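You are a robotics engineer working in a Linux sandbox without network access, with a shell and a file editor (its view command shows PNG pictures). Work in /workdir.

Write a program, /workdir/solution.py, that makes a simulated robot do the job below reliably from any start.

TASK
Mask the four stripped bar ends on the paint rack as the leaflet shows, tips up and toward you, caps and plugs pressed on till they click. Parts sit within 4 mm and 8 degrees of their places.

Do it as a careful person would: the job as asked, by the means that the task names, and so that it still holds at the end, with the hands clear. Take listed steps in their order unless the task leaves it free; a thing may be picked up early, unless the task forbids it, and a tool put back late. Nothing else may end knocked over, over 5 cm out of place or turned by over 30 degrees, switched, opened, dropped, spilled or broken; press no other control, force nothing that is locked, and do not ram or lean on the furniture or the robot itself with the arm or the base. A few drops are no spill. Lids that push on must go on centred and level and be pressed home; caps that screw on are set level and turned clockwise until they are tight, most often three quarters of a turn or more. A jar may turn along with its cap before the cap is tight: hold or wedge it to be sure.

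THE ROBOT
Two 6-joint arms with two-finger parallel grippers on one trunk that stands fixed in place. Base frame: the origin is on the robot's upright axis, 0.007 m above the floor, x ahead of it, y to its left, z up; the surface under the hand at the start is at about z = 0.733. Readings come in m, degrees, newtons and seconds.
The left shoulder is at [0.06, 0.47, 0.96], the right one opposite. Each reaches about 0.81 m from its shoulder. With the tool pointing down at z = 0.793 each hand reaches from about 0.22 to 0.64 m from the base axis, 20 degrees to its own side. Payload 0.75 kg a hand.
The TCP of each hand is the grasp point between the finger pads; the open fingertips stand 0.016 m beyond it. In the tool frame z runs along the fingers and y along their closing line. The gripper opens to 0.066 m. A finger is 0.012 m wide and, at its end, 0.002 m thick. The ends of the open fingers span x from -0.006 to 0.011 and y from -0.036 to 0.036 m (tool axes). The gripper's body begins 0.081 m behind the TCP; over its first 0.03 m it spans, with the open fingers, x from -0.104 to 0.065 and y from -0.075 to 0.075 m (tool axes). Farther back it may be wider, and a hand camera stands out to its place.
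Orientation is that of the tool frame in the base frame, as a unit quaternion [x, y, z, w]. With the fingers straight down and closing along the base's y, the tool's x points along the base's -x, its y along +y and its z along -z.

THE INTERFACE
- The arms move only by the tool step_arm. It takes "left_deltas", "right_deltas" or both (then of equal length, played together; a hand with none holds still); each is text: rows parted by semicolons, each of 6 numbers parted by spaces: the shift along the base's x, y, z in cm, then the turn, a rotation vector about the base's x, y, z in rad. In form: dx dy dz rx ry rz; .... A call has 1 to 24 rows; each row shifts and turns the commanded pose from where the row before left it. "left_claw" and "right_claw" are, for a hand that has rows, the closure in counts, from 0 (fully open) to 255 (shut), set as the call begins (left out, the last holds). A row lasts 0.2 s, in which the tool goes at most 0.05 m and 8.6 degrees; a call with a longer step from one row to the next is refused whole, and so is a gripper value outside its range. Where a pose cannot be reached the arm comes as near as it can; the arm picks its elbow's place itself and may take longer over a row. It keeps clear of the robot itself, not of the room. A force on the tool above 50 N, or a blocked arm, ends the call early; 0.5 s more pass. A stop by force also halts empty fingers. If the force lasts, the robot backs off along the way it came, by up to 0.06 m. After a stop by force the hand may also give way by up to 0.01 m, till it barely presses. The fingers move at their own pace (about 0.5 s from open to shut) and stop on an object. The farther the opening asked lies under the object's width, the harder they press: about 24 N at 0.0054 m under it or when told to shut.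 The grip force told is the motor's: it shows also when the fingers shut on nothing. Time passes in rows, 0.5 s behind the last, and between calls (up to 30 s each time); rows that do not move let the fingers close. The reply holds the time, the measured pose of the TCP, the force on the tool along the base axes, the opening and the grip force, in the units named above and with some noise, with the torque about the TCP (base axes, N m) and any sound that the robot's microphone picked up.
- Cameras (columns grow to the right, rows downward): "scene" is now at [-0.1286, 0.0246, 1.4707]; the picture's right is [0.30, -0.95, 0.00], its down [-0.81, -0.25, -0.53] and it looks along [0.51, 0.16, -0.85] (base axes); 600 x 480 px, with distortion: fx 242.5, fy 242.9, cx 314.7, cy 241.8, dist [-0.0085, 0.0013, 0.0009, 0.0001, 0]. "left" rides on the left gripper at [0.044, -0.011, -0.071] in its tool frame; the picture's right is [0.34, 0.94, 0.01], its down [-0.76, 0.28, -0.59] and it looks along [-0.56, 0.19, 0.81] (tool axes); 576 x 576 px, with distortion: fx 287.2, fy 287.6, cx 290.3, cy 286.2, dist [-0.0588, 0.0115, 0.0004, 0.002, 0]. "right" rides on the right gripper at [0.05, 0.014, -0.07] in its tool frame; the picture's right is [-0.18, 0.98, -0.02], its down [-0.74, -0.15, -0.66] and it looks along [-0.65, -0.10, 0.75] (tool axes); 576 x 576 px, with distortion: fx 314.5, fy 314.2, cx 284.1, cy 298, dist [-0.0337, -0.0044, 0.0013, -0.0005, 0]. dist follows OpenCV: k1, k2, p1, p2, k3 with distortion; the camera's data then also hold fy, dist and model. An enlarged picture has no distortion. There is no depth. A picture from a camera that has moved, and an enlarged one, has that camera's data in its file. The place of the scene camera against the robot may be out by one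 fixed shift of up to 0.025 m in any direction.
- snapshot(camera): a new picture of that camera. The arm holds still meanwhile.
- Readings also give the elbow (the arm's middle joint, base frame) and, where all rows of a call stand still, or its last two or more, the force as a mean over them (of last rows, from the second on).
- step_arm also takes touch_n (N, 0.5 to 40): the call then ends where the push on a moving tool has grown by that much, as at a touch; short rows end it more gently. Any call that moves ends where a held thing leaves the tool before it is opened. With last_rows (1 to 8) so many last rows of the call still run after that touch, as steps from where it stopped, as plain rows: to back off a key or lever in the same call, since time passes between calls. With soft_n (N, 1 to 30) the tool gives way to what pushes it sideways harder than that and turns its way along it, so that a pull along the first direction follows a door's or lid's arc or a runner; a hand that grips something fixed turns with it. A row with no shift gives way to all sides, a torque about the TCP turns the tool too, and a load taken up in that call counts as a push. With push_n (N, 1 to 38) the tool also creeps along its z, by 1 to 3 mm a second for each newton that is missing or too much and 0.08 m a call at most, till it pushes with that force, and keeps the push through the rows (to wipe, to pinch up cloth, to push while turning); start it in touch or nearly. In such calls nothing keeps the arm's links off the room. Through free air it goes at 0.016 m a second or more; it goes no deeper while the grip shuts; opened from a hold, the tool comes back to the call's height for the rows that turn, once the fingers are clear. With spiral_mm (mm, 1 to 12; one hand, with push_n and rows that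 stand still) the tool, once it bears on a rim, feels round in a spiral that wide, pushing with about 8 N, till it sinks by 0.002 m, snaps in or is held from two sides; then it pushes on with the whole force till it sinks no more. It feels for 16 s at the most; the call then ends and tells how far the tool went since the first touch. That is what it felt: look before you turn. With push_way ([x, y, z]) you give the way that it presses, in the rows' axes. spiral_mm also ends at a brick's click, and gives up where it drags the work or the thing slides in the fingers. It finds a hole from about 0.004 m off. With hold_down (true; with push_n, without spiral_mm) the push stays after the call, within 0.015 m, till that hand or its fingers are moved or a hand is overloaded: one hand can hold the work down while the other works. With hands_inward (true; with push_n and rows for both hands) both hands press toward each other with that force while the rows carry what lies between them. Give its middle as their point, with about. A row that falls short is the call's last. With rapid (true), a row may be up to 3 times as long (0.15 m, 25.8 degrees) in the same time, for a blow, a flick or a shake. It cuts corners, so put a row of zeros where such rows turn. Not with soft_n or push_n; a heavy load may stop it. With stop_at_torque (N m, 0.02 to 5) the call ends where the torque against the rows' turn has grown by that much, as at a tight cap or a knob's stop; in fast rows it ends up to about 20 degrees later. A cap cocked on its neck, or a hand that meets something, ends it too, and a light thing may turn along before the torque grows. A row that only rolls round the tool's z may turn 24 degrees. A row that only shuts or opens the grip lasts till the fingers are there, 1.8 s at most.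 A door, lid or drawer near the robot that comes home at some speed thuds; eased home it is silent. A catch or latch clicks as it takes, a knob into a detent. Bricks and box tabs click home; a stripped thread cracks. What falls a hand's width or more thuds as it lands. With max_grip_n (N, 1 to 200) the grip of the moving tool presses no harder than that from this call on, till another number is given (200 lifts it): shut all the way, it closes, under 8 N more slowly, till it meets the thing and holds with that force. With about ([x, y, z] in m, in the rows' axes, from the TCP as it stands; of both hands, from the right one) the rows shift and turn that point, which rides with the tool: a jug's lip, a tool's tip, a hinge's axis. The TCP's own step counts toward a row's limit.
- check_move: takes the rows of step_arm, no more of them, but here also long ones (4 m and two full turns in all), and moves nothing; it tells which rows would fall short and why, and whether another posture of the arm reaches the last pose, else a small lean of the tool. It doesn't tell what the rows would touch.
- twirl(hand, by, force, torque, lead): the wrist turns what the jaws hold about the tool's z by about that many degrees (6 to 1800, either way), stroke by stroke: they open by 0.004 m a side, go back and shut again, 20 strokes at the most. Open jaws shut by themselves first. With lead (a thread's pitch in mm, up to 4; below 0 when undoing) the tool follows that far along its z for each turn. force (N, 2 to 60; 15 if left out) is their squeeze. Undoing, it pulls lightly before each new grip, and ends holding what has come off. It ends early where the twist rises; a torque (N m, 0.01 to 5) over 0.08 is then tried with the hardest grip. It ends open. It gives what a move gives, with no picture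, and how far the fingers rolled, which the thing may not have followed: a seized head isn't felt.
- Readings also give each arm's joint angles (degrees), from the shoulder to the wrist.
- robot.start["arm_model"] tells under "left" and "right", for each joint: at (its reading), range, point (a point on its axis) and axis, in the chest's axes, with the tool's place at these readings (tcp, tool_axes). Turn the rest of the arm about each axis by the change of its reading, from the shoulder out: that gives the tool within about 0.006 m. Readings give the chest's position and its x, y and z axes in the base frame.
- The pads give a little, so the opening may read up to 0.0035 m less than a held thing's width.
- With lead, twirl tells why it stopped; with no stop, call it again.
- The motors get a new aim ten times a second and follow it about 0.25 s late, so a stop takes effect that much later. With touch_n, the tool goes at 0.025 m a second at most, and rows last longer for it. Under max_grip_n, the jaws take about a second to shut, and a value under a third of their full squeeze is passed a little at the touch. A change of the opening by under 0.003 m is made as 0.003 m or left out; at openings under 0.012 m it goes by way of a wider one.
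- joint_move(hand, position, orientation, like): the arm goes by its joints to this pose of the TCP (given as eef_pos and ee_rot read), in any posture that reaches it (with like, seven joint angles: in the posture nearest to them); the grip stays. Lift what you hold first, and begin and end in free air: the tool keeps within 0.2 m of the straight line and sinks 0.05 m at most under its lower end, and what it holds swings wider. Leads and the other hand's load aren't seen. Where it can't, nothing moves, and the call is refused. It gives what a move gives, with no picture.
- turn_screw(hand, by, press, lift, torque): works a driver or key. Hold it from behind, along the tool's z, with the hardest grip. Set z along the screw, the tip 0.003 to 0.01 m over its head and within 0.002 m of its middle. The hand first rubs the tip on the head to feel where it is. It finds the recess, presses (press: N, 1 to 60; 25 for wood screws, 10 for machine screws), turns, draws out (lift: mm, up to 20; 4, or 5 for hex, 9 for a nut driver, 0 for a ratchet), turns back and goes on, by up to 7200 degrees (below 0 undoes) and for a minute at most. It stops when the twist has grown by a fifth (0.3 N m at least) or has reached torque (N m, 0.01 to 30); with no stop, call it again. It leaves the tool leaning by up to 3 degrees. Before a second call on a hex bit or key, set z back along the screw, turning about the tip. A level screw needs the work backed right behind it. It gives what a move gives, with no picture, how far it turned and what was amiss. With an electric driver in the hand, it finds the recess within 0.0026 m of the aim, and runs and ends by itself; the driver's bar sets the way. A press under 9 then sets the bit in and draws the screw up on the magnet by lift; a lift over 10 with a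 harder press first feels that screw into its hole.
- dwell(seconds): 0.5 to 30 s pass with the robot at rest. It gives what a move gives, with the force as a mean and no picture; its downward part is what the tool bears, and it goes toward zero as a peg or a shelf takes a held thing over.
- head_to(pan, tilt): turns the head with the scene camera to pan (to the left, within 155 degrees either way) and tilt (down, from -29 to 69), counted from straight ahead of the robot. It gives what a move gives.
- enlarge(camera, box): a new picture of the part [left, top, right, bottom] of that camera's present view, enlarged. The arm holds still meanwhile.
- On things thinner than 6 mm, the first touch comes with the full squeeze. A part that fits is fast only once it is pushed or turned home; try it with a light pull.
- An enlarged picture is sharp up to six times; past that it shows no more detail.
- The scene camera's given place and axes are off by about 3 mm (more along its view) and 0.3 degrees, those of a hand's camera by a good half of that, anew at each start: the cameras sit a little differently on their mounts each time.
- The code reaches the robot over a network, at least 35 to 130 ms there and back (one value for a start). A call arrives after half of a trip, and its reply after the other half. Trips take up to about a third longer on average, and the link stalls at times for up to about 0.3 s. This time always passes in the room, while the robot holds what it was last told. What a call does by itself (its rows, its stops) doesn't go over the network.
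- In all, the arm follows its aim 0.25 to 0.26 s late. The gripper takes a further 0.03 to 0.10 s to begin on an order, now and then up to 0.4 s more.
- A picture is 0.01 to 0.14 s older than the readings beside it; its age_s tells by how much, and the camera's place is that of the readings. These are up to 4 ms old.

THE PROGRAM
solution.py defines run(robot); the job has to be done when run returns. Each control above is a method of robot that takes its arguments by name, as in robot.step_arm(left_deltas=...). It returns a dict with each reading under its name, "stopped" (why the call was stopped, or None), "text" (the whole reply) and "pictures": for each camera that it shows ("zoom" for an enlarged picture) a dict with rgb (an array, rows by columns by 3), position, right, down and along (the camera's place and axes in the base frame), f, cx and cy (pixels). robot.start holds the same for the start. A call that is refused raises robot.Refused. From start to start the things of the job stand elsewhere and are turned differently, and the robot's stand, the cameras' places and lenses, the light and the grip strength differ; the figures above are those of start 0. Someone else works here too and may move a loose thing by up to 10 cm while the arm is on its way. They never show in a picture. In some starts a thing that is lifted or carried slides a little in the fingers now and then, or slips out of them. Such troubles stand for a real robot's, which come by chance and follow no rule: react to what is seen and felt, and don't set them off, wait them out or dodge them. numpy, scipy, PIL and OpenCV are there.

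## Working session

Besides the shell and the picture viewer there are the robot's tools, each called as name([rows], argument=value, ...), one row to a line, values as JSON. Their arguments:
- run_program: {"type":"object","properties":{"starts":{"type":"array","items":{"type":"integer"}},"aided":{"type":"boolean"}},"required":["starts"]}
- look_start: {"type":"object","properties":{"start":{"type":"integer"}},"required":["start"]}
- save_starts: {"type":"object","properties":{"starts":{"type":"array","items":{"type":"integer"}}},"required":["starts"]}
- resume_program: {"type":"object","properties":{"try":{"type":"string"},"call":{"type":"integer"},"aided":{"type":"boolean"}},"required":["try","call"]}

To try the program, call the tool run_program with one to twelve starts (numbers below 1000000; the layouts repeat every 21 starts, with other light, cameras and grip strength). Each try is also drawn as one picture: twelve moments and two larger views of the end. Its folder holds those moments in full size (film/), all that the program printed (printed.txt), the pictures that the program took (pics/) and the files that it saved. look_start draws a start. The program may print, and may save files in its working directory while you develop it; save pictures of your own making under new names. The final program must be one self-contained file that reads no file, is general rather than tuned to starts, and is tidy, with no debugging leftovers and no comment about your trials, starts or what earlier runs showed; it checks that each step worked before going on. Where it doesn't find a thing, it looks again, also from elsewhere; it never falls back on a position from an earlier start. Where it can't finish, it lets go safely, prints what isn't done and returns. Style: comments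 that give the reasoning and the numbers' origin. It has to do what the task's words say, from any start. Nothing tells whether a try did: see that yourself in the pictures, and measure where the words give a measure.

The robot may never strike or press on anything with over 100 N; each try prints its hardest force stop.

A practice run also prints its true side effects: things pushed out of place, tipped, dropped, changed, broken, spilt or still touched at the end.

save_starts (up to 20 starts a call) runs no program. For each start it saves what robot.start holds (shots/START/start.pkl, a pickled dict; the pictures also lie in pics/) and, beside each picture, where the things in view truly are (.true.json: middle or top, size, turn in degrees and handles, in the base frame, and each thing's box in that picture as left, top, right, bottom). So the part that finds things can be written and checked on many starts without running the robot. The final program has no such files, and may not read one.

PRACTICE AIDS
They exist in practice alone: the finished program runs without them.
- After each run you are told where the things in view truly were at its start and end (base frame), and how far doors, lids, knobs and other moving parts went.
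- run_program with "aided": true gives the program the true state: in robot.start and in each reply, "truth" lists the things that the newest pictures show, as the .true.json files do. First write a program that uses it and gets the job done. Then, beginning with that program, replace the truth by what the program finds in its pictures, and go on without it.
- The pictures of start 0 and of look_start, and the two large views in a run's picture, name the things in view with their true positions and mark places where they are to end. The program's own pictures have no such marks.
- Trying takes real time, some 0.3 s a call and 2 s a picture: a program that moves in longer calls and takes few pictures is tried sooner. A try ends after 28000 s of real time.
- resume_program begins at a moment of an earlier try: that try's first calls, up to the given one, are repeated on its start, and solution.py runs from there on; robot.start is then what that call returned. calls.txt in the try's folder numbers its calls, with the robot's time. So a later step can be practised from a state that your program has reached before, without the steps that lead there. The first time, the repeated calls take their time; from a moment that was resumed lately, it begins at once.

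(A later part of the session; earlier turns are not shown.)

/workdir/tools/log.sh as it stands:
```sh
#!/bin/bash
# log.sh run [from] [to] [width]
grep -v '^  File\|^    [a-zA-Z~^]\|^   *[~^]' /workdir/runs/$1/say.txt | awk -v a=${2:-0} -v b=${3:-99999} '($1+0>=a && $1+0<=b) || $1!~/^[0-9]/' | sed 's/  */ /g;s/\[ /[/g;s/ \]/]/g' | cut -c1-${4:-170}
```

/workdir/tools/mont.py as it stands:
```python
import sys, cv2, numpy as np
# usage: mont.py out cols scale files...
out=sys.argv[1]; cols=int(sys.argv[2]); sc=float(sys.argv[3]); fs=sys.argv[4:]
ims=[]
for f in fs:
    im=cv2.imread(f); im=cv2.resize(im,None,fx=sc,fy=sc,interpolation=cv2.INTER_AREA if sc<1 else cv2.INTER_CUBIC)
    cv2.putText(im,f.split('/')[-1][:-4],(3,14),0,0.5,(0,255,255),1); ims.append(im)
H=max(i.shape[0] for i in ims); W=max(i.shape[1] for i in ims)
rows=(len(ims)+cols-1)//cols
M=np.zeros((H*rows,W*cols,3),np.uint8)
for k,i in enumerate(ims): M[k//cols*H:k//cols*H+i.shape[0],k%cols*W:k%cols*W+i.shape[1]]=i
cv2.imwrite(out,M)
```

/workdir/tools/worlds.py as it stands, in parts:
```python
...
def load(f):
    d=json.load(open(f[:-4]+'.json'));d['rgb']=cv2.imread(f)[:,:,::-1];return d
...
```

View /tmp/m.png

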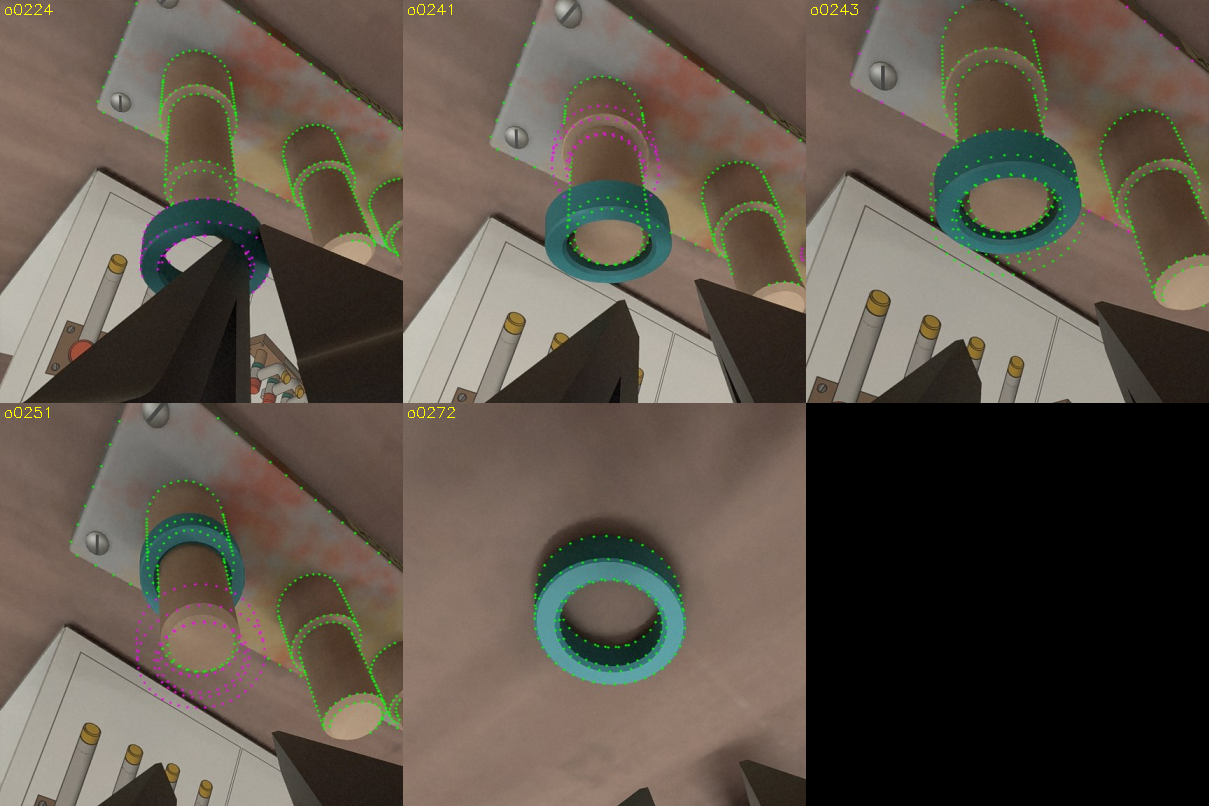

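```bash
cd /workdir && python - <<'E'
import pickle
L=pickle.load(open('runs/019_start3/log.pkl','rb'))
for n in (272,273,274):
    print(L[n][0],L[n][1]);print('\n'.join(l for l in L[n][2]['text'].split('\n') if not l.startswith(('left_','chest','head'))))
E
tools/log.sh 019_start12 30 900 150 | grep -v ' see \| sight \| held \| travel \| line ' | head -190
```

```text
step_arm {'right_deltas': '0.03 -0.06 0.00 0.000 -0.000 -0.002;-0.01 0.01 -0.77 0.000 0.002 -0.000;-0.02 0.01 -0.77 0.001 0.001 -0.000;-0.01 0.01 -0.77 0.000 0.002 -0.000;-0.02 0.01 -0.77 0.001 0.002 -0.000;-0.02 0.01 -0.77 0.000 0.001 -0.000;0.45 0.39 -0.22 0.009 -0.009 -0.000;-0.01 0.00 -0.24 0.000 0.001 0.000;-0.00 0.00 -0.08 0.000 -0.000 0.000;0.00 0.00 0.00 0.000 0.000 0.000'}
clock: 405.5
right_eef_pos: [0.3665, -0.308, 0.7722]
right_ee_rot: [0.257, 0.944, -0.055, 0.198]
right_ft_force: [-4.3, -3.0, 5.4]
right_ft_torque: [-0.31, 0.09, -0.19]
right_grip_width: 0.016
right_gripper_force: 0.0
right_joint angles: [40.5, 21.6, 0.0, 129.2, -48.7, 30.3, 113.8]
right_elbow: [0.186, -0.3619, 1.217]
right joints allow a turn about the tool's z of: [60.0, -290.0]
step_arm {'right_claw': 255, 'right_deltas': '0.00 0.00 0.00 0.000 0.000 0.000;0.00 0.00 0.00 0.000 0.000 0.000'}
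clock: 406.4
right_eef_pos: [0.3668, -0.3077, 0.7736]
right_ee_rot: [0.255, 0.945, -0.055, 0.199]
right_ft_force: [-2.2, -0.9, 2.4]
right_mean force: [-6.35, -3.23, 8.78]
right_ft_torque: [0.17, -0.08, 0.17]
right_grip_width: 0.0036
right_gripper_force: 21.0
right_joint angles: [40.5, 21.4, 0.0, 129.2, -48.6, 30.5, 113.5]
right_elbow: [0.1852, -0.363, 1.2179]
right joints allow a turn about the tool's z of: [60.0, -290.0]
stops so far: 1, the hardest at 50 N
stopped in row 1 (right hand): the force on the tool passed its limit at 50 N (the readings are from after the stop); the commanded pose is now the measured one
step_arm {'right_deltas': '0.82 0.57 1.27 0.025 -0.031 -0.004;1.06 -1.43 1.98 -0.038 0.000 -0.003;0.78 -1.48 1.96 -0.034 0.010 -0.002;0.50 -1.48 1.92 -0.030 0.020 -0.001;0.24 -1.46 1.89 -0.023 0.026 0.001;-0.01 -1.40 1.85 -0.016 0.034 0.005;-0.22 -1.32 1.82 -0.009 0.038 0.009;-0.42 -1.21 1.77 -0.000 0.041 0.014;-0.59 -1.08 1.74 0.008 0.043 0.020;-0.75 -0.96 1.72 0.015 0.043 0.026;-0.88 -0.81 1.70 0.023 0.041 0.034;-1.00 -0.68 1.68 0.030 0.038 0.041;-1.10 -0.54 1.67 0.036 0.034 0.048;-1.19 -0.40 1.66 0.041 0.029 0.057;-1.27 -0.27 1.66 0.045 0.022 0.063;-1.36 -0.15 1.65 0.047 0.014 0.072;-0.85 -0.04 0.99 0.030 0.005 0.046;-0.43 -0.00 0.49 0.014 0.002 0.024;-0.15 0.00 0.17 0.005 -0.000 0.008;0.00 0.00 0.00 0.000 0.000 0.000'}
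clock: 411.1
right_eef_pos: [0.302, -0.4472, 1.0646]
right_ee_rot: [0.008, 1.0, 0.009, 0.003]
right_ft_force: [-0.8, 1.2, -8.8]
right_ft_torque: [-0.07, -0.38, -0.08]
right_grip_width: 0.0034
right_gripper_force: 21.0
right_joint angles: [4.6, -22.2, 0.0, 111.4, 1.0, 90.4, 5.4]
right_elbow: [0.002, -0.4751, 1.2599]
right joints allow a turn about the tool's z of: [170.0, -180.0]
stops so far: 1, the hardest at 50 N
 33 75.1 known 22 off [0.08 -0.48 0.04 -0.1 0.47 -3.93 -0. -0.22 -0.04 0.9 -0.33 -1.34] sd [0.1 0.18 0.23 0.07 0.17 0.26 0.11 0.17 0.23 0.07 0.22 0.25
 33 75.1 PLAN (spindle3,carry(right 1.5 pitch 32 from [0.465 -0.156 0.742] to [0.588 -0.075 0.76]),2) cpu 0.7
 33 75.1 pick right spindle3 carry(right 1.5 pitch 32 from [0.465 -0.156 0.742] to [0.588 -0.075 0.76])
 37 83.9 settle 1 [-0.5 0.4 -0.] [-0.1 -0.1 0.4] q [29. 33. 102. 48. 29. -82.]
 38 85.6 grip 14.6 F [-1.4 -1. 5.1] w 21.8/22.8
 40 88.0 mount right spindle3 carry(right 1.5 pitch 32 from [0.465 -0.156 0.742] to [0.588 -0.075 0.76]) 2
 43 95.1 settle 0 [0.3 -0.5 -0.3] [-0.2 -0. 0.] q [36. 49. 58. 2. 41. -3.]
 51 103.5 settle 7 [0.7 -0.5 0.3] [-0.3 0.1 -0.2] q [36. 50. 58. 2. 41. -3.]
 59 113.1 slide 26.2/0.8 25.4/0.4 25.6/1.3 21.8/1.7 16.8/2.1 8.7/1.4 2.4/1.4 0.5/1.2
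 60 115.1 grip 32.7 F [7. 5.8 0.8] w 32.6/0.1
 62 117.4 inspect spindle3 proud 0.2 home True click False skew []
 62 117.4 PLAN (spindle2,carry(right 1.2 pitch 24 from [0.511 -0.131 0.741] to [0.578 -0.139 0.76]),1) cpu 1.0
 62 117.4 pick right spindle2 carry(right 1.2 pitch 24 from [0.511 -0.131 0.741] to [0.578 -0.139 0.76])
 66 125.5 settle 1 [-0.4 0.3 0.8] [0.1 0.1 0.3] q [37. 39. 86. 0. 31. -0.]
 67 127.2 grip 14.7 F [-1.9 -1.1 4.6] w 21.8/23.3
 69 129.5 mount right spindle2 carry(right 1.2 pitch 24 from [0.511 -0.131 0.741] to [0.578 -0.139 0.76]) 1
 74 136.9 settle 2 [0.5 -1.4 -0.3] [-0.1 -0.1 0.2] q [32. 43. 66. 1. 46. -1.]
 79 141.9 settle 4 [0.8 -0.6 0.3] [0.1 0. -0.2] q [32. 44. 67. 1. 46. -1.]
 90 154.7 slide 26.5/1.1 26.0/0.7 25.6/0.3 25.6/0.4* 21.9/2.0* 17.9/3.3* 13.5/2.2* 10.1/2.1* 3.2/1.4* 2.9/1.3* 2.6/1.5*
 92 157.0 grip 32.7 F [2. 0.9 0.8] w 32.6/0.0
 94 159.4 inspect spindle2 proud 0.2 home True click False skew []
 94 159.4 PLAN (spindle0,carry(right 1.2 pitch 16 from [0.327 -0.324 0.741] to [0.567 -0.204 0.759]),0) cpu 0.9
 94 159.4 pick right spindle0 carry(right 1.2 pitch 16 from [0.327 -0.324 0.741] to [0.567 -0.204 0.759])
 101 172.9 settle 4 [-0.3 -0.4 0.6] [-0.1 -0.2 0.1] q [38. 10. 137. -31. 28. 88.]
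 102 174.5 grip 14.7 F [-7. -4.3 4.] w 21.8/23.1
 104 176.9 mount right spindle0 carry(right 1.2 pitch 16 from [0.327 -0.324 0.741] to [0.567 -0.204 0.759]) 0
 107 184.2 settle 0 [-1. 0.7 0.2] [0.2 0.3 0.] q [27. 40. 71. 2. 53. -6.]
 112 189.1 settle 4 [0.2 0.7 0.8] [-0.2 0.5 0.1] q [27. 41. 71. 2. 53. -6.]
 121 199.7 slide 26.8/1.2 25.3/0.2 23.5/0.4 21.7/0.9 14.1/0.5 7.3/0.9 5.9/0.8 5.6/1.0 0.5/0.7*
 123 202.9 grip 32.7 F [9.8 5.3 0.6] w 32.6/0.1
 125 205.2 inspect spindle0 proud 0.8 home True click False skew []
 125 205.2 PLAN (spindle1,carry(right 2.2 pitch 72 from [0.378 -0.103 0.741] to [0.599 -0.01 0.76]),3) cpu 0.6
 125 205.2 pick right spindle1 carry(right 2.2 pitch 72 from [0.378 -0.103 0.741] to [0.599 -0.01 0.76])
 131 217.6 settle 2 [0.5 -0. -1.] [0.2 0.2 -0.1] q [50. 39. 131. 2. -62. -0.]
 132 218.8 grip 14.7 F [-2.7 -4.3 2.9] w 21.8/22.2
 134 221.1 mount right spindle1 carry(right 2.2 pitch 72 from [0.378 -0.103 0.741] to [0.599 -0.01 0.76]) 3
 138 229.8 settle 0 [0.7 0.2 0.2] [0.1 -0.2 -0.2] q [50. 57. 65. 75. -34. -59.]
 140 231.2 settle 1 [-0.2 -0.3 0.5] [0.1 0.2 -0.1] q [50. 57. 65. 75. -34. -59.]
 145 237.1 slide 24.7/1.0 19.1/1.5 9.6/1.9 2.2/0.1 -0.3/1.2
 146 239.1 grip 32.7 F [3. 3.6 -1.] w 32.6/0.1
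 148 241.5 inspect spindle1 proud -0.4 home True click False skew []
 148 241.5 PLAN (collar2,carry(right 1.1 pitch 16 from [0.443 -0.012 0.74] to [0.567 -0.204 0.835]),0) cpu 0.6
 148 241.5 pick right collar2 carry(right 1.1 pitch 16 from [0.443 -0.012 0.74] to [0.567 -0.204 0.835])
 152 250.3 settle 1 [-0.4 -0.3 -0.4] [-0.2 0.2 -0.] q [51. 53. 64. 1. 47. -3.]
 153 251.4 grip 0.5 F [-0.8 -0.5 2.8] w 5.4/23.6
 155 253.8 mount right collar2 carry(right 1.1 pitch 16 from [0.443 -0.012 0.74] to [0.567 -0.204 0.835]) 0
 158 260.2 settle 0 [0.2 -0.1 1.9] [0.1 -0. -0.2] q [29. 38. 71. -0. 54. 2.]
 160 261.6 settle 1 [0.2 -0.1 1.3] [-0. -0.2 -0.1] q [29. 39. 72. -0. 52. 2.]
 162 263.9 slide 43.5/1.6 39.6/1.1
 163 265.5 grip 16.5 F [6.5 5.4 0.7] w 16.3/0.0
 165 267.5 inspect collar2 proud 0.7 home True click False skew []
 165 267.5 PLAN (collar3,carry(right 1.2 pitch 24 from [0.415 0.053 0.74] to [0.578 -0.139 0.834]),1) cpu 0.5
 165 267.5 pick right collar3 carry(right 1.2 pitch 24 from [0.415 0.053 0.74] to [0.578 -0.139 0.834])
 173 279.9 settle 4 [0.2 -0.6 -0.2] [0.1 -0.3 -0.1] q [58. 56. 61. -2. 39. 5.]
 174 281.1 grip 0.5 F [-2.4 -5.8 4.4] w 5.1/22.8
 176 283.4 mount right collar3 carry(right 1.2 pitch 24 from [0.415 0.053 0.74] to [0.578 -0.139 0.834]) 1
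 180 291.0 settle 1 [-0.5 -0.1 0.4] [-0.1 -0.3 0.3] q [34. 41. 68. -2. 44. 1.]
 182 292.5 settle 1 [0.2 -0.2 -0.2] [-0.3 0.3 -0.4] q [34. 42. 68. -2. 44. 2.]
 187 298.3 slide 45.2/1.4 45.2/1.4 45.1/1.2 43.1/0.9 42.0/0.9
 188 299.7 grip 16.5 F [0. 0. 1.2] w 16.7/0.1
 190 301.7 inspect collar3 proud 0.6 home True click False skew []
 190 301.7 PLAN (collar1,carry(right 1.3 pitch 32 from [0.363 0.096 0.74] to [0.589 -0.075 0.834]),2) cpu 0.4
 190 301.7 pick right collar1 carry(right 1.3 pitch 32 from [0.363 0.096 0.74] to [0.589 -0.075 0.834])
 196 311.6 settle 3 [0.2 -0.7 -0.4] [0.3 -0.2 0.2] q [65. 55. 66. -12. 28. 20.]
 197 312.8 grip 0.5 F [-8. -15.4 4.6] w 3.7/23.1
 199 315.1 mount right collar1 carry(right 1.3 pitch 32 from [0.363 0.096 0.74] to [0.589 -0.075 0.834]) 2
 202 321.7 settle 0 [-1.3 -1. -1.3] [0. -0. -0.1] q [38. 47. 59. 2. 41. -3.]
 210 330.0 settle 7 [0.4 -0.9 0.] [-0.1 0.1 0.2] q [38. 48. 59. 2. 41. -3.]
 213 333.5 slide 45.6/1.8 45.6/1.2 41.8/0.5
 214 335.5 grip 16.5 F [4.2 2.8 0.5] w 16.7/0.0
 216 337.5 inspect collar1 proud 0.8 home True click False skew []
 216 337.5 PLAN (collar0,carry(left 2.2 pitch 48 from [0.43 0.148 0.74] to [0.6 -0.011 0.834]),3) cpu 0.4
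 216 337.5 pick left collar0 carry(left 2.2 pitch 48 from [0.43 0.148 0.74] to [0.6 -0.011 0.834])
 221 351.7 settle 1 [-0.5 -0.3 0.6] [-0.2 -0.1 -0.4] q [-49. 35. 120. -51. -29. 26.]
 222 352.9 grip 0.5 F [-0.8 2.4 3.1] w 4.8/23.8
 224 355.2 mount left collar0 carry(left 2.2 pitch 48 from [0.43 0.148 0.74] to [0.6 -0.011 0.834]) 3
 228 365.8 settle 0 [0.8 1.4 0.6] [-0.1 -0.1 0.5] q [-42. 61. 34. 7. 45. -13.]
 232 369.6 settle 3 [0.3 -0.4 1.5] [-0.1 0.3 -0.4] q [-42. 62. 33. 6. 46. -12.]
 234 371.9 slide 43.3/1.1 37.7/1.4
 235 373.1 grip 16.5 F [25.3 -22.7 -1.] w 16.7/0.1
 237 375.0 inspect collar0 proud 37.4 home False click False skew []
 237 375.0 press collar0
 243 390.2 settle 1 [-0.5 0.5 -0.2] [0.1 0.1 -0.1] q [39. 55. 51. 9. 31. -5.]
 248 395.4 bear_on -4.9/2.8:3N -19.7/8.7:4N -27.2/12.0:5N -26.9/12.6:-1N
 250 398.0 inspect collar0 proud 1.2 home True click False skew []
 250 398.0 PLAN (cap1,carry(right 2.8 pitch 32 from [0.535 -0.009 0.74] to [0.38 0.11 0.74]),None) cpu 3.4
 250 398.0 pick right cap1 carry(right 2.8 pitch 32 from [0.535 -0.009 0.74] to [0.38 0.11 0.74])
 254 408.2 settle 1 [0.2 -1. 0.4] [0.2 0.3 0.1] q [45. 58. 59. -8. 32. 15.]
 255 409.4 grip 31.6 F [4.9 5.7 5.] w 33.7/4.1
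 257 411.8 set_down right cap1 carry(right 2.8 pitch 32 from [0.535 -0.009 0.74] to [0.38 0.11 0.74])
 260 417.4 settle 0 [0.5 0.7 1.1] [0.3 -0. 0.1] q [61. 58. 58. -1. 33. 2.]
 262 420.6 grip 44.6 F [-4.6 -7.6 -0.1] w 44.5/0.1
 263 422.9 PLAN (bar1,carry(right 1.0 pitch 0 from [0.317 0.014 0.741] to [0.567 -0.204 0.8]),0) cpu 0.7
 263 422.9 pick right bar1 carry(right 1.0 pitch 0 from [0.317 0.014 0.741] to [0.567 -0.204 0.8])
 268 432.2 settle 1 [0.1 -0. 0.2] [-0.2 -0.1 0.2] q [60. 44. 81. 1. 55. -18.]
 269 433.9 grip 15.3 F [-2.1 -3.3 3.4] w 22.4/22.4
 271 436.3 mount right bar1 carry(right 1.0 pitch 0 from [0.317 0.014 0.741] to [0.567 -0.204 0.8]) 0
 274 443.9 settle 0 [-0.1 0.3 -2.3] [0. 0.1 -0.2] q [31. 41. 65. 0. 73. 41.]
 281 451.2 settle 6 [-0.2 -0.3 1.1] [-0.4 0.2 -0.] q [31. 42. 65. 0. 73. 41.]
 289 460.6 slide 35.6/0.5 35.3/1.7 34.7/1.6 30.6/0.5* 27.1/0.8* 18.3/1.5* 8.8/1.2* -0.6/0.7*
 291 463.3 grip 33.3 F [1.5 0.5 0.8] w 33.3/0.1
 293 465.9 inspect bar1 proud 1.4 home True click False skew [np.float64(-0.4)]
 293 465.9 PLAN (bar3,carry(right 1.3 pitch 0 from [0.569 -0.273 0.741] to [0.578 -0.14 0.799]),1) cpu 0.8
 293 465.9 pick right bar3 carry(right 1.3 pitch 0 from [0.569 -0.273 0.741] to [0.578 -0.14 0.799])
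 298 474.7 settle 2 [-0.6 -0.2 -0.9] [-0. 0.1 0.4] q [22. 42. 85. 8. 47. 33.]
 299 476.4 grip 15.3 F [-9.9 -4.4 5.9] w 22.1/22.6
 301 478.8 mount right bar3 carry(right 1.3 pitch 0 from [0.569 -0.273 0.741] to [0.578 -0.14 0.799]) 1
 305 486.5 settle 1 [0.4 -0.2 1.1] [0.2 -0.1 0.1] q [33. 47. 55. 7. 72. 41.]
 308 489.1 settle 2 [0.1 0.2 -1.6] [-0. 0.2 0.3] q [33. 48. 55. 7. 72. 41.]
 321 504.3 slide 36.3/1.5 38.1/1.3 39.3/1.1 37.6/0.3 35.5/1.2 34.4/0.1 35.3/0.5 31.1/0.8* 28.8/0.1* 21.5/0.9* 16.2/0.6* 6.7/1.1* 0.3/1.0*
 323 507.5 grip 33.3 F [9.6 6.8 1.2] w 33.3/0.1
 325 510.1 inspect bar3 proud 1.2 home True click False skew [np.float64(-0.5)]
 325 510.1 PLAN (bar0,carry(left 2.7 pitch 24 from [0.606 0.152 0.741] to [0.6 -0.011 0.8]),3) cpu 0.6
 325 510.1 pick left bar0 carry(left 2.7 pitch 24 from [0.606 0.152 0.741] to [0.6 -0.011 0.8])
 331 525.7 settle 2 [-0.4 0.2 -0.7] [0.2 -0.1 -0.] q [-29. 44. 85. -16. 22. -7.]
 332 526.9 grip 15.3 F [6.5 -3.8 4.1] w 22.1/22.4
 334 529.2 mount left bar0 carry(left 2.7 pitch 24 from [0.606 0.152 0.741] to [0.6 -0.011 0.8]) 3
 337 536.0 settle 0 [-0.7 0.3 -1.2] [0.1 0.2 0.1] q [-45. 56. 40. 3. 56. -39.]
 343 542.1 settle 5 [-0.5 0.1 -0.9] [0.2 0. 0.1] q [-45. 57. 40. 3. 55. -39.]
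 349 549.1 slide 33.5/1.8 28.0/1.8 22.3/0.9 13.1/0.9 7.4/0.5 -0.2/0.9
 350 550.3 grip 33.3 F [1.8 -0.2 3.3] w 33.3/0.0
 352 552.8 inspect bar0 proud 1.5 home True click False skew [np.float64(0.1)]
 352 552.8 PLAN (bar2,carry(left 3.5 pitch 8 from [0.605 0.087 0.741] to [0.38 0.01 0.74]),None) cpu 1.7
 352 552.8 pick left bar2 carry(left 3.5 pitch 8 from [0.605 0.087 0.741] to [0.38 0.01 0.74])
 355 559.9 settle 0 [-0.2 0.3 0.3] [0.1 0. -0.2] q [-35. 59. 53. -9. 52. -32.]
 356 561.0 grip 15.3 F [-12.3 8.4 3.7] w 22.4/22.7
 358 563.4 set_down left bar2 carry(left 3.5 pitch 8 from [0.605 0.087 0.741] to [0.38 0.01 0.74])
 361 571.4 settle 0 [0.1 -0.3 -2.] [0.1 -0.1 -0.2] q [-65. 56. 59. 19. 59. -135.]
 363 573.9 grip 33.3 F [5.1 -8.1 1.] w 33.3/0.0
 364 576.3 PLAN (bar2,carry(right 1.3 pitch 24 from [0.379 0.011 0.74] to [0.589 -0.075 0.799]),2) cpu 0.4
 364 576.3 pick right bar2 carry(right 1.3 pitch 24 from [0.379 0.011 0.74] to [0.589 -0.075 0.799])
 369 590.1 settle 1 [0. 1. 0.] [0.4 -0.3 0.2] q [52. 38. 98. 31. 22. -34.]
 370 591.4 grip 15.3 F [0.4 0.6 3.8] w 22.4/22.8
 372 593.8 mount right bar2 carry(right 1.3 pitch 24 from [0.379 0.011 0.74] to [0.589 -0.075 0.799]) 2
 375 601.0 settle 0 [-0.5 0.3 -2.] [-0.2 -0. -0.] q [45. 48. 56. -18. 57. 64.]
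 384 610.6 settle 8 [-1.5 0.6 -0.9] [-0.2 0.3 0.1] q [45. 48. 56. -18. 56. 63.]
 405 635.2 slide 36.4/1.4 36.5/1.6 35.9/1.5 35.9/1.6 36.1/1.5 35.8/1.8 35.7/1.8 35.7/1.8 35.7/1.8 35.7/1.8 35.7/1.8 37.2/1.5 37.5/1.2 34.6/1.0 34.2/1.
 406 636.8 grip 33.3 F [-9.7 -9.8 -0.6] w 33.3/0.1
 408 639.3 inspect bar2 proud 1.7 home True click False skew [np.float64(-0.5)]
 408 639.3 PLAN (cap3,carry(right 1.2 pitch 16 from [0.402 -0.394 0.74] to [0.566 -0.204 0.826]),0) cpu 0.7
 408 639.3 pick right cap3 carry(right 1.2 pitch 16 from [0.402 -0.394 0.74] to [0.566 -0.204 0.826])
 411 646.6 MISHAP the cap isn't where it was
 411 646.6 recover
 411 646.6 take_stock
 411 646.6 overview
 418 650.4 PLAN (cap3,carry(right 1.3 pitch -16 from [0.323 -0.369 0.74] to [0.566 -0.204 0.826]),0) cpu 0.8
 418 650.4 pick right cap3 carry(right 1.3 pitch -16 from [0.323 -0.369 0.74] to [0.566 -0.204 0.826])
 422 659.6 settle 1 [0.1 -0.4 0.1] [0.1 -0.4 -0.] q [20. 25. 123. 1. 48. 2.]
 423 660.8 grip 31.6 F [0.3 -0.2 4.2] w 33.3/4.9
 425 663.1 mount right cap3 carry(right 1.3 pitch -16 from [0.323 -0.369 0.74] to [0.566 -0.204 0.826]) 0
 428 670.8 settle 0 [-0.7 1.3 1.4] [0.1 -0.1 0.5] q [33. 46. 56. -15. 73. -104.]
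 432 674.5 settle 3 [-0.5 -0.4 0.6] [-0.2 -0. -0.] q [34. 46. 58. -17. 71. -102.]
 438 682.1 !! None ['heard: snap']
 438 682.1 slide 7.8/0.3 2.9/0.4 0.9/1.3 1.2/1.0 1.1/0.8 0.2/0.8*
 440 685.2 grip 44.6 F [9.5 5.8 2.6] w 44.9/0.1
 442 687.2 inspect cap3 proud -0.3 home True click True skew [np.float64(-0.1)]
 442 687.2 PLAN (cap1,carry(right 1.3 pitch 32 from [0.381 0.11 0.74] to [0.588 -0.075 0.826]),2) cpu 0.6
 442 687.2 pick right cap1 carry(right 1.3 pitch 32 from [0.381 0.11 0.74] to [0.588 -0.075 0.826])
 446 697.0 settle 1 [0.8 0.2 0.] [0.3 0.1 -0.2] q [61. 58. 58. -1. 31. 2.]
 447 698.1 grip 31.6 F [0.1 -1.6 2.5] w 33.0/6.0
 449 700.5 mount right cap1 carry(right 1.3 pitch 32 from [0.381 0.11 0.74] to [0.588 -0.075 0.826]) 2
 453 707.9 settle 1 [0.7 0.8 -0.3] [0.2 0.1 0.1] q [36. 48. 58. 2. 42. -5.]
 457 711.6 settle 3 [0.5 0.1 -0.2] [-0. 0.3 -0.1] q [36. 48. 59. 2. 41. -5.]
 466 722.2 !! None ['heard: snap']
 466 722.2 slide 9.3/1.0 9.4/1.3 9.1/1.0 7.3/0.6 6.3/1.0 6.0/0.9 5.4/1.1* 1.9/0.7* -3.2/2.8*
 468 725.4 grip 44.6 F [-1.7 -1.3 0.2] w 44.9/0.1
 470 727.3 inspect cap1 proud -0.7 home True click True skew [np.float64(1.8)]
 470 727.3 PLAN (cap0,carry(right 1.4 pitch 16 from [0.345 -0.278 0.74] to [0.577 -0.14 0.826]),1) cpu 0.5
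 470 727.3 pick right cap0 carry(right 1.4 pitch 16 from [0.345 -0.278 0.74] to [0.577 -0.14 0.826])
 474 737.2 settle 1 [0.7 -0.4 -0.5] [0.1 -0.1 -0.] q [43. 23. 127. -32. 29. 100.]
 475 738.4 grip 31.6 F [-2.5 -4.5 5.7] w 33.7/5.3
 477 740.8 mount right cap0 carry(right 1.4 pitch 16 from [0.345 -0.278 0.74] to [0.577 -0.14 0.826]) 1
 484 753.5 settle 3 [-0.2 0.2 -1.5] [-0.3 0.2 0.] q [32. 48. 54. 3. 62. -14.]
 486 754.9 settle 1 [-0.1 -0.1 0.3] [-0.5 0.1 -0.1] q [32. 48. 55. 3. 61. -14.]
 495 765.4 slide 10.0/1.4 10.0/1.5 10.0/1.2 7.6/1.2 7.2/2.7 4.9/0.8 3.8/2.0 3.2/1.6 0.0/0.8*
 497 767.7 grip 44.6 F [-9.7 -5.7 -0.1] w 44.2/0.1
 499 769.7 inspect cap0 proud 0.8 home False click False skew [np.float64(0.7)]
 499 769.7 press cap0
 503 775.2 settle 1 [1. 0.1 1.1] [0.1 -0.1 -0.2] q [33. 43. 65. -0. 47. -1.]
 505 777.3 !! None ['heard: snap']
 506 778.5 bear_on -1.4/1.0:6N -1.1/0.8:3N
 508 780.5 inspect cap0 proud -0.4 home True click True skew [np.float64(0.9)]
 508 780.5 PLAN (cap2,carry(left 2.2 pitch 48 from [0.446 0.2 0.74] to [0.599 -0.011 0.826]),3) cpu 0.4
 508 780.5 pick left cap2 carry(left 2.2 pitch 48 from [0.446 0.2 0.74] to [0.599 -0.011 0.826])
 514 795.5 settle 2 [-0.2 -0. -0.9] [0.4 0.5 0.] q [-46. 35. 122. -56. -30. 27.]
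 515 796.6 grip 31.6 F [1.1 -2.5 1.7] w 33.7/5.3
 517 799.0 mount left cap2 carry(left 2.2 pitch 48 from [0.446 0.2 0.74] to [0.599 -0.011 0.826]) 3
 522 809.4 settle 1 [-1.4 -0.3 -2.1] [0.1 0.1 -0.] q [-44. 55. 52. 17. 26. -20.]
 527 814.3 settle 4 [0.3 -0.2 -0.] [-0.1 -0.1 0.5] q [-44. 56. 51. 19. 26. -22.]
 535 823.8 slide 9.7/1.1 8.4/1.1 8.3/1.2 7.1/0.8 6.0/1.2 5.9/1.4 3.5/0.2* 0.0/0.7*
```

```bash
cd /workdir && tools/log.sh 019_start12 536 900 210 | grep -v ' see \| sight \| travel \| line ' | head -120
```

```text
 537 825.9 grip 44.6 F [2.2 -2.8 3.5] w 44.9/0.1
 539 827.9 inspect cap2 proud 0.7 home False click False skew [np.float64(-1.0)]
 539 827.9 press cap2
 546 843.9 settle 2 [-0.7 -0.2 -0.5] [-0.2 0.3 -0.1] q [37. 53. 56. 26. 27. -35.]
 548 846.0 !! None ['heard: snap']
 549 847.2 bear_on -0.9/1.4:5N -0.5/1.6:4N
 551 849.2 inspect cap2 proud -0.5 home True click True skew [np.float64(-0.2)]
 551 849.2 PLAN (plug2,carry(right 1.1 pitch 0 from [0.503 -0.347 0.745] to [0.476 -0.06 0.831]),2) cpu 0.8
 551 849.2 pick right plug2 carry(right 1.1 pitch 0 from [0.503 -0.347 0.745] to [0.476 -0.06 0.831])
 556 859.3 settle 2 [0.8 0.5 0.2] [-0.1 0.4 -0.2] q [16. 38. 91. -0. 52. -2.]
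 557 861.0 grip 15.4 F [-11.5 -2.5 1.4] w 21.4/22.2
 559 863.3 held plug2 [3.1 0.1 31.5] [-0.2 0.5 0.] w 21.4
 559 863.3 mount right plug2 carry(right 1.1 pitch 0 from [0.503 -0.347 0.745] to [0.476 -0.06 0.831]) 2
 561 867.6 held plug2 [8.5 0. 30.5] [0. 0. -0.] w 22.1
 563 871.1 settle 1 [0. -0.1 -1.] [0.1 -0.1 0.] q [60. 34. 92. -66. 40. 3.]
 564 871.1 held plug2 [8.5 0. 30.6] [0. -0. -0.] w 22.1
 569 877.2 settle 5 [-1. -0.7 0.5] [0.1 -0.4 0.4] q [60. 35. 92. -67. 39. 4.]
 576 885.4 !! None ['heard: pop']
 577 886.5 slide 14.2/0.4 13.3/1.9 12.8/0.7 12.3/3.2 10.1/2.4* 10.2/2.9* 8.9/4.1* 8.5/4.6*
 579 889.7 !! None ['heard: snap']
 580 889.7 held plug2 [9.2 0.1 30.2] [-0.1 2.4 0.3] w 22.1
 581 891.7 settle 0 [-0.9 0.7 -0.4] [-0.6 0.1 -0.1] q [59. 33. 94. -68. 37. 4.]
 582 891.7 held plug2 [9.3 0.1 30.1] [-0.1 2.7 0.4] w 22.1
 586 896.6 settle 4 [0.6 0.4 -0.] [-0.2 0.7 -0.] q [58. 33. 94. -67. 35. 3.]
 591 902.5 slide 9.5/3.2 9.1/1.1 9.1/1.2 8.8/0.8* 8.3/0.8*
 594 905.6 held plug2 [9.3 0.1 30.1] [-0.1 2.8 0.4] w 22.1
 595 907.7 settle 0 [0.2 0.4 -0.3] [0.3 0. -0.3] q [59. 33. 94. -67. 36. 3.]
 596 907.7 held plug2 [9.3 0.1 30.1] [-0.1 2.7 0.4] w 22.1
 598 910.3 settle 2 [0.1 0.1 -0.6] [0. -0.4 0.1] q [59. 34. 94. -68. 35. 4.]
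 604 917.4 !! None ['heard: pop']
 605 918.6 slide 10.3/0.5 9.0/1.7 8.7/2.8 8.8/2.9 8.3/2.9* 7.1/3.4* 7.6/0.9*
 607 921.7 MISHAP the plug doesn't go on
 607 921.7 recover
 607 921.7 set_down right plug2 carry(right 1.1 pitch 16 from [0.36 0. 0.74] to [0.36 0. 0.74])
 609 925.6 held plug2 [9.3 0.1 30.1] [-0.1 2.7 0.4] w 22.1
 610 927.7 settle 0 [1.6 1.4 -0.9] [-0.2 0.1 -0.] q [57. 45. 78. 1. 41. -4.]
 612 930.4 grip 33.4 F [11.4 16.6 -7.] w 33.0/0.0
 613 932.8 take_stock
 613 932.8 overview
 620 937.6 PLAN (plug0,carry(right 1.1 pitch 0 from [0.414 -0.309 0.745] to [0.479 -0.046 0.832]),2) cpu 0.8
 620 937.6 pick right plug0 carry(right 1.1 pitch 0 from [0.414 -0.309 0.745] to [0.479 -0.046 0.832])
 625 948.0 settle 2 [0.8 0.7 0.3] [-0.2 0.1 -0.] q [25. 28. 110. -0. 42. 1.]
 626 949.4 grip 15.4 F [-0.4 0.7 0.3] w 21.8/22.6
 628 951.7 held plug0 [3.7 0.1 31.3] [-0.2 0.1 -0.] w 21.8
 628 951.7 mount right plug0 carry(right 1.1 pitch 0 from [0.414 -0.309 0.745] to [0.479 -0.046 0.832]) 2
 630 956.4 held plug0 [3.7 0. 31.5] [-0.1 0.3 -0.] w 21.8
 631 958.4 settle 0 [-2. 1.5 0.9] [0.4 0.1 -0.1] q [64. 48. 68. -56. 67. 1.]
 632 958.4 held plug0 [3.9 -0. 31.1] [-0. 0.2 -0.] w 22.1
 635 962.2 settle 3 [-0.1 0.2 0.5] [0.2 -0.2 0.2] q [64. 48. 68. -57. 66. 1.]
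 643 971.5 slide 11.7/1.0 9.8/1.6 9.0/2.4 9.0/2.4 9.0/2.5 8.7/2.8* 8.0/1.7* 7.9/1.6*
 646 974.6 held plug0 [4. -0.1 30.8] [0.3 0.3 -0.] w 22.1
 647 976.7 settle 0 [-0.9 0.1 0.8] [0.2 0. 0.1] q [64. 48. 67. -56. 67. 0.]
 648 976.7 held plug0 [4.1 -0.2 30.7] [0.5 0.3 -0.] w 22.1
 651 980.5 settle 3 [-0.2 -0.1 -0.4] [0.4 -0.5 0.4] q [64. 49. 67. -57. 66. 1.]
 658 988.6 slide 11.2/1.5 10.0/0.7 9.9/1.5 9.7/2.6 9.5/2.0* 8.5/2.7* 8.6/2.2*
 661 991.8 held plug0 [4.4 -0.2 30.5] [0.7 1.4 -0.] w 22.1
 663 995.0 settle 1 [1. 0.6 -0.4] [-0. 0.2 0.2] q [64. 48. 67. -55. 66. -1.]
 664 995.0 held plug0 [4.5 -0.2 30.4] [0.7 1.6 -0.] w 22.1
 668 1000.0 settle 4 [-0.5 0.2 -0.1] [-0.1 0.4 -0.1] q [63. 48. 67. -55. 65. -1.]
 676 1009.3 slide 12.0/0.4 10.3/1.6 9.4/3.9 9.5/3.6 9.6/4.2 8.8/4.3* 8.8/5.1* 8.4/5.0*
 678 1012.4 MISHAP the plug doesn't go on
 678 1012.4 recover
 678 1012.4 set_down right plug0 carry(right 1.1 pitch 1 from [0.34 -0.12 0.74] to [0.34 -0.12 0.74])
 680 1016.5 held plug0 [4.9 -0.3 30.2] [0.8 3. -0.1] w 22.1
 681 1018.7 settle 0 [-0.3 -0.3 0.9] [-0.1 0.2 -0.1] q [51. 34. 97. 1. 46. 2.]
 683 1021.9 grip 33.4 F [-1.8 -1.8 -1.3] w 33.0/0.1
 684 1024.2 take_stock
 684 1024.2 overview
 691 1028.4 PLAN (plug0,carry(right 1.1 pitch 0 from [0.34 -0.121 0.74] to [0.481 -0.042 0.828]),2) cpu 0.8
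 691 1028.4 pick right plug0 carry(right 1.1 pitch 0 from [0.34 -0.121 0.74] to [0.481 -0.042 0.828])
 702 1046.1 settle 8 [0.9 0.9 -1.] [0. 0.2 -0.] q [51. 36. 95. 0. 49. -3.]
 703 1047.3 grip 15.4 F [-6.7 -7.9 3.7] w 21.8/20.1
 705 1049.6 held plug0 [4.3 -0.3 30.1] [1.1 0.2 0.] w 21.8
 705 1049.6 mount right plug0 carry(right 1.1 pitch 0 from [0.34 -0.121 0.74] to [0.481 -0.042 0.828]) 2
 707 1053.5 held plug0 [4.5 -0.4 30.] [1.3 0.3 0.] w 21.8
 708 1055.6 settle 0 [0. 0. -0.1] [0.2 0.3 -0.] q [64. 51. 63. -55. 69. -3.]
 709 1055.6 held plug0 [4.6 -0.5 29.8] [1.5 0.3 0.] w 22.1
 713 1060.5 settle 4 [0.6 0.6 0.3] [0.3 0.3 0.] q [64. 52. 62. -55. 69. -4.]
 719 1067.5 slide 11.8/1.2 8.7/1.7 8.0/2.8 6.6/1.3 5.4/1.7 0.7/3.0
 720 1068.5 !! None ['heard: snap']
 721 1069.7 bear_on -1.8/1.7:9N -0.8/1.6:2N
 722 1071.7 grip 33.4 F [4.9 10.4 0.2] w 33.0/0.0
 724 1073.6 inspect plug0 proud 0.1 home True click True skew [np.float64(-7.1)]
 724 1073.6 PLAN (plug2,carry(right 1.1 pitch 8 from [0.36 -0.001 0.739] to [0.487 0.007 0.829]),3) cpu 0.7
 724 1073.6 pick right plug2 carry(right 1.1 pitch 8 from [0.36 -0.001 0.739] to [0.487 0.007 0.829])
 729 1083.4 settle 2 [-0.5 0.4 -0.4] [0.2 0.3 0.1] q [57. 49. 69. 1. 54. -3.]
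 730 1085.0 grip 15.4 F [9.8 15.4 7.6] w 21.8/17.8
 732 1087.4 held plug2 [5.7 -0.1 30.8] [0.1 -0. -0.] w 21.8
 732 1087.4 mount right plug2 carry(right 1.1 pitch 8 from [0.36 -0.001 0.739] to [0.487 0.007 0.829]) 3
 734 1091.8 held plug2 [5.6 -0.1 31.] [0.2 -0. -0.] w 21.8
 736 1095.1 settle 1 [0. -0.5 1.] [-0.2 -0.3 -0.2] q [64. 49. 64. -55. 56. -16.]
 737 1095.1 held plug2 [5.9 -0.1 30.6] [0.2 0.1 -0.] w 22.1
 738 1096.5 settle 1 [-0.4 -0.1 0.2] [0.2 -0. 0.2] q [63. 50. 64. -55. 55. -16.]
 743 1102.8 slide 12.2/0.9 9.7/0.3 7.5/0.7 4.3/1.0 0.9/0.7
 744 1103.7 !! None ['heard: pop, snap']
 745 1104.9 !! None ['heard: snap']
 745 1104.9 bear_on -2.1/2.5:6N -1.2/2.3:2N
 746 1106.0 grip 33.4 F [-4.4 -10.4 1.6] w 33.0/0.1
 748 1108.0 inspect plug2 proud -0.6 home True click True skew [np.float64(1.5)]
 748 1108.0 PLAN (plug1,carry(right 1.1 pitch -8 from [0.458 -0.328 0.744] to [0.465 -0.123 0.831]),1) cpu 0.7
 748 1108.0 pick right plug1 carry(right 1.1 pitch -8 from [0.458 -0.328 0.744] to [0.465 -0.123 0.831])
 753 1119.0 settle 1 [-0.4 -0.4 -0.2] [-0. -0.1 0.1] q [20. 36. 94. -0. 58. 1.]
 754 1120.2 grip 15.4 F [-8.4 -3.7 1.9] w 21.8/22.0
 756 1122.5 held plug1 [-0.6 0.1 31.3] [-0.3 -0.3 -0.] w 21.8
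 756 1122.5 mount right plug1 carry(right 1.1 pitch -8 from [0.458 -0.328 0.744] to [0.465 -0.123 0.831]) 1
 758 1127.2 held plug1 [-0.7 0. 31.6] [-0.3 -0.3 -0.] w 21.8
 759 1129.4 settle 0 [0.8 -1.4 -1.5] [0.2 -0.3 -0.4] q [61. 36. 91. -60. 62. 25.]
 760 1129.4 held plug1 [-0.8 0.1 31.7] [-0.3 -0.3 -0.1] w 21.8
 763 1133.2 settle 3 [0.2 -1.1 -0.1] [0.1 0.5 0.9] q [61. 36. 91. -60. 60. 24.]
 787 1161.2 slide 12.4/1.0 12.1/2.2 12.0/1.6 12.0/1.6 12.0/1.6 12.0/1.6 12.0/1.6 12.0/1.6 12.0/1.6 12.0/1.6 12.0/1.6 12.0/1.6 12.0/1.5 12.0/1.6 12.0/1.6 12.0/1.6 12.0/1.6 12.0/1.6 12.0/1.6 12.1/1.2 10.7/0.7 9.0
 793 1167.4 bear_on -8.0/9.7:-0N -10.8/13.1:2N -13.5/15.4:10N -29.0/34.3:2N -34.3/39.4:3N -33.3/39.6:2N
 794 1169.0 grip 33.4 F [-1.9 -2.1 -0.5] w 33.7/0.1
 796 1170.9 inspect plug1 proud 4.0 home False click False skew [np.float64(-0.3)]
 796 1170.9 press plug1
 801 1184.8 settle 1 [0.3 -0.1 0.3] [-0.3 0. -0.1] q [-65. 52. 59. 48. 32. 26.]
 814 1198.2 !! stopped in row 5 (left hand): the arm was blocked (hand on something outside); the commanded pose is now the measured one ['stopped in row 5 (left hand): the arm was blocked (hand on something ou
 814 1198.2 bear_on -14.2/16.4:-4N -25.3/33.1:1N -37.2/45.4:2N -47.4/59.1:11N -55.6/70.8:11N -63.8/83.0:16N -70.9/92.7:7N -79.6/104.2:12N -81.5/106.9:10N -85.0/110.0:18N -86.2/111.1:9N -101.2/137.5:-0N
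 814 1198.2 MISHAP the left arm was stopped in row 5 (left hand): the arm was blocked (hand on something outside); the commanded pose is now the measured one
 814 1198.2 recover
 814 1198.2 take_stock
```

```bash
cd /workdir && R=runs/019_start12; python tools/mont.py /tmp/m.png 4 .6 $R/o0564.jpg $R/o0582.jpg $R/o0596.jpg $R/o0632.jpg $R/o0664.jpg $R/o0709.jpg $R/o0724.jpg $R/o0737.jpg $R/o0748.jpg $R/o0760.jpg $R/o0796.jpg $R/o0799.jpg; tools/log.sh 019_start12 559 610 210 | grep ' see '; tools/log.sh 019_start12 787 797 510
```

```text
 559 863.3 see right wob [-0.1 0.2 0.2] [-0. 0. 0.]
 561 867.6 see right cap2:80/0 cap1:81/3 bar0:67/7 collar0:85/3 bar2:49/7 spindle1:77/2 wob [0.2 -0.4 0.2] [-0. -0.1 0.1] | spindle1 moved [-0.5 -0.7 -0.7] [-0.3 0.2 0.2]
 564 871.1 see right cap2:82/1 bar0:68/3 collar0:90/2 spindle1:88/3 bar2:38/13 wob [0.7 -0.5 0.4] [-0. 0. 0.2]
 580 889.7 see right collar0:88/2 cap2:84/0 bar0:59/14 spindle1:84/0 bar2:37/1 wob [0.5 -0.3 0.3] [0. 0. 0.2]
 582 891.7 see right cap2:82/1 bar0:68/4 collar0:87/2 spindle1:87/1 bar2:35/2 wob [0.6 -0.3 0.3] [0. 0. 0.2]
 594 905.6 see right cap2:84/0 bar0:65/5 collar0:90/3 spindle1:90/2 bar2:34/1 wob [0.6 -0.5 0.2] [0. 0. 0.1]
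 596 907.7 see right cap2:82/1 bar0:63/7 collar0:89/1 spindle1:83/0 MISS bar2 wob [0.3 -0.1 0.2] [0. 0. 0.1]
 609 925.6 see right wob [0. -0. 0.] [0. 0. 0.]
 787 1161.2 slide 12.4/1.0 12.1/2.2 12.0/1.6 12.0/1.6 12.0/1.6 12.0/1.6 12.0/1.6 12.0/1.6 12.0/1.6 12.0/1.6 12.0/1.6 12.0/1.6 12.0/1.5 12.0/1.6 12.0/1.6 12.0/1.6 12.0/1.6 12.0/1.6 12.0/1.6 12.1/1.2 10.7/0.7 9.0/1.0 6.5/2.5 1.0/0.7
 793 1167.4 bear_on -8.0/9.7:-0N -10.8/13.1:2N -13.5/15.4:10N -29.0/34.3:2N -34.3/39.4:3N -33.3/39.6:2N
 794 1169.0 grip 33.4 F [-1.9 -2.1 -0.5] w 33.7/0.1
 795 1170.9 line [0.449 -0.1516 0.8613] [1.2 -0.8 0.2] [-0. 0.1 0.1] F [9.1 12.9 -7.4] w 33.7/0.1
 796 1170.9 see right collar1:53/1 cap2:83/1 cap1:75/0 bar0:65/4 bar2:70/2 collar3:84/6 plug0:79/1 bar3:34/0 spindle2:76/1 wob [0.4 0.1 -0.] [0.2 0.1 0.] | collar1 moved [0.8 -0.8 -0.1] [0.7 0.4 0.] | spindle2 moved [0.8 -0.3 -0.] [0.2 -1.6 -0.]
 796 1170.9 sight plug1 q 0.43 [3.3 -0.6 2.8] [-2. 1.9 0.2]
 796 1170.9 inspect plug1 proud 4.0 home False click False skew [np.float64(-0.3)]
 796 1170.9 press plug1
 797 1176.4 travel right [0.3 -0.45 1.049] [0.3 -0.2 2.8] [-0.3 0. -0.3] q [5. -22. 114. -0. 88. 5.] cpu 0.0
RuntimeError: missing
```

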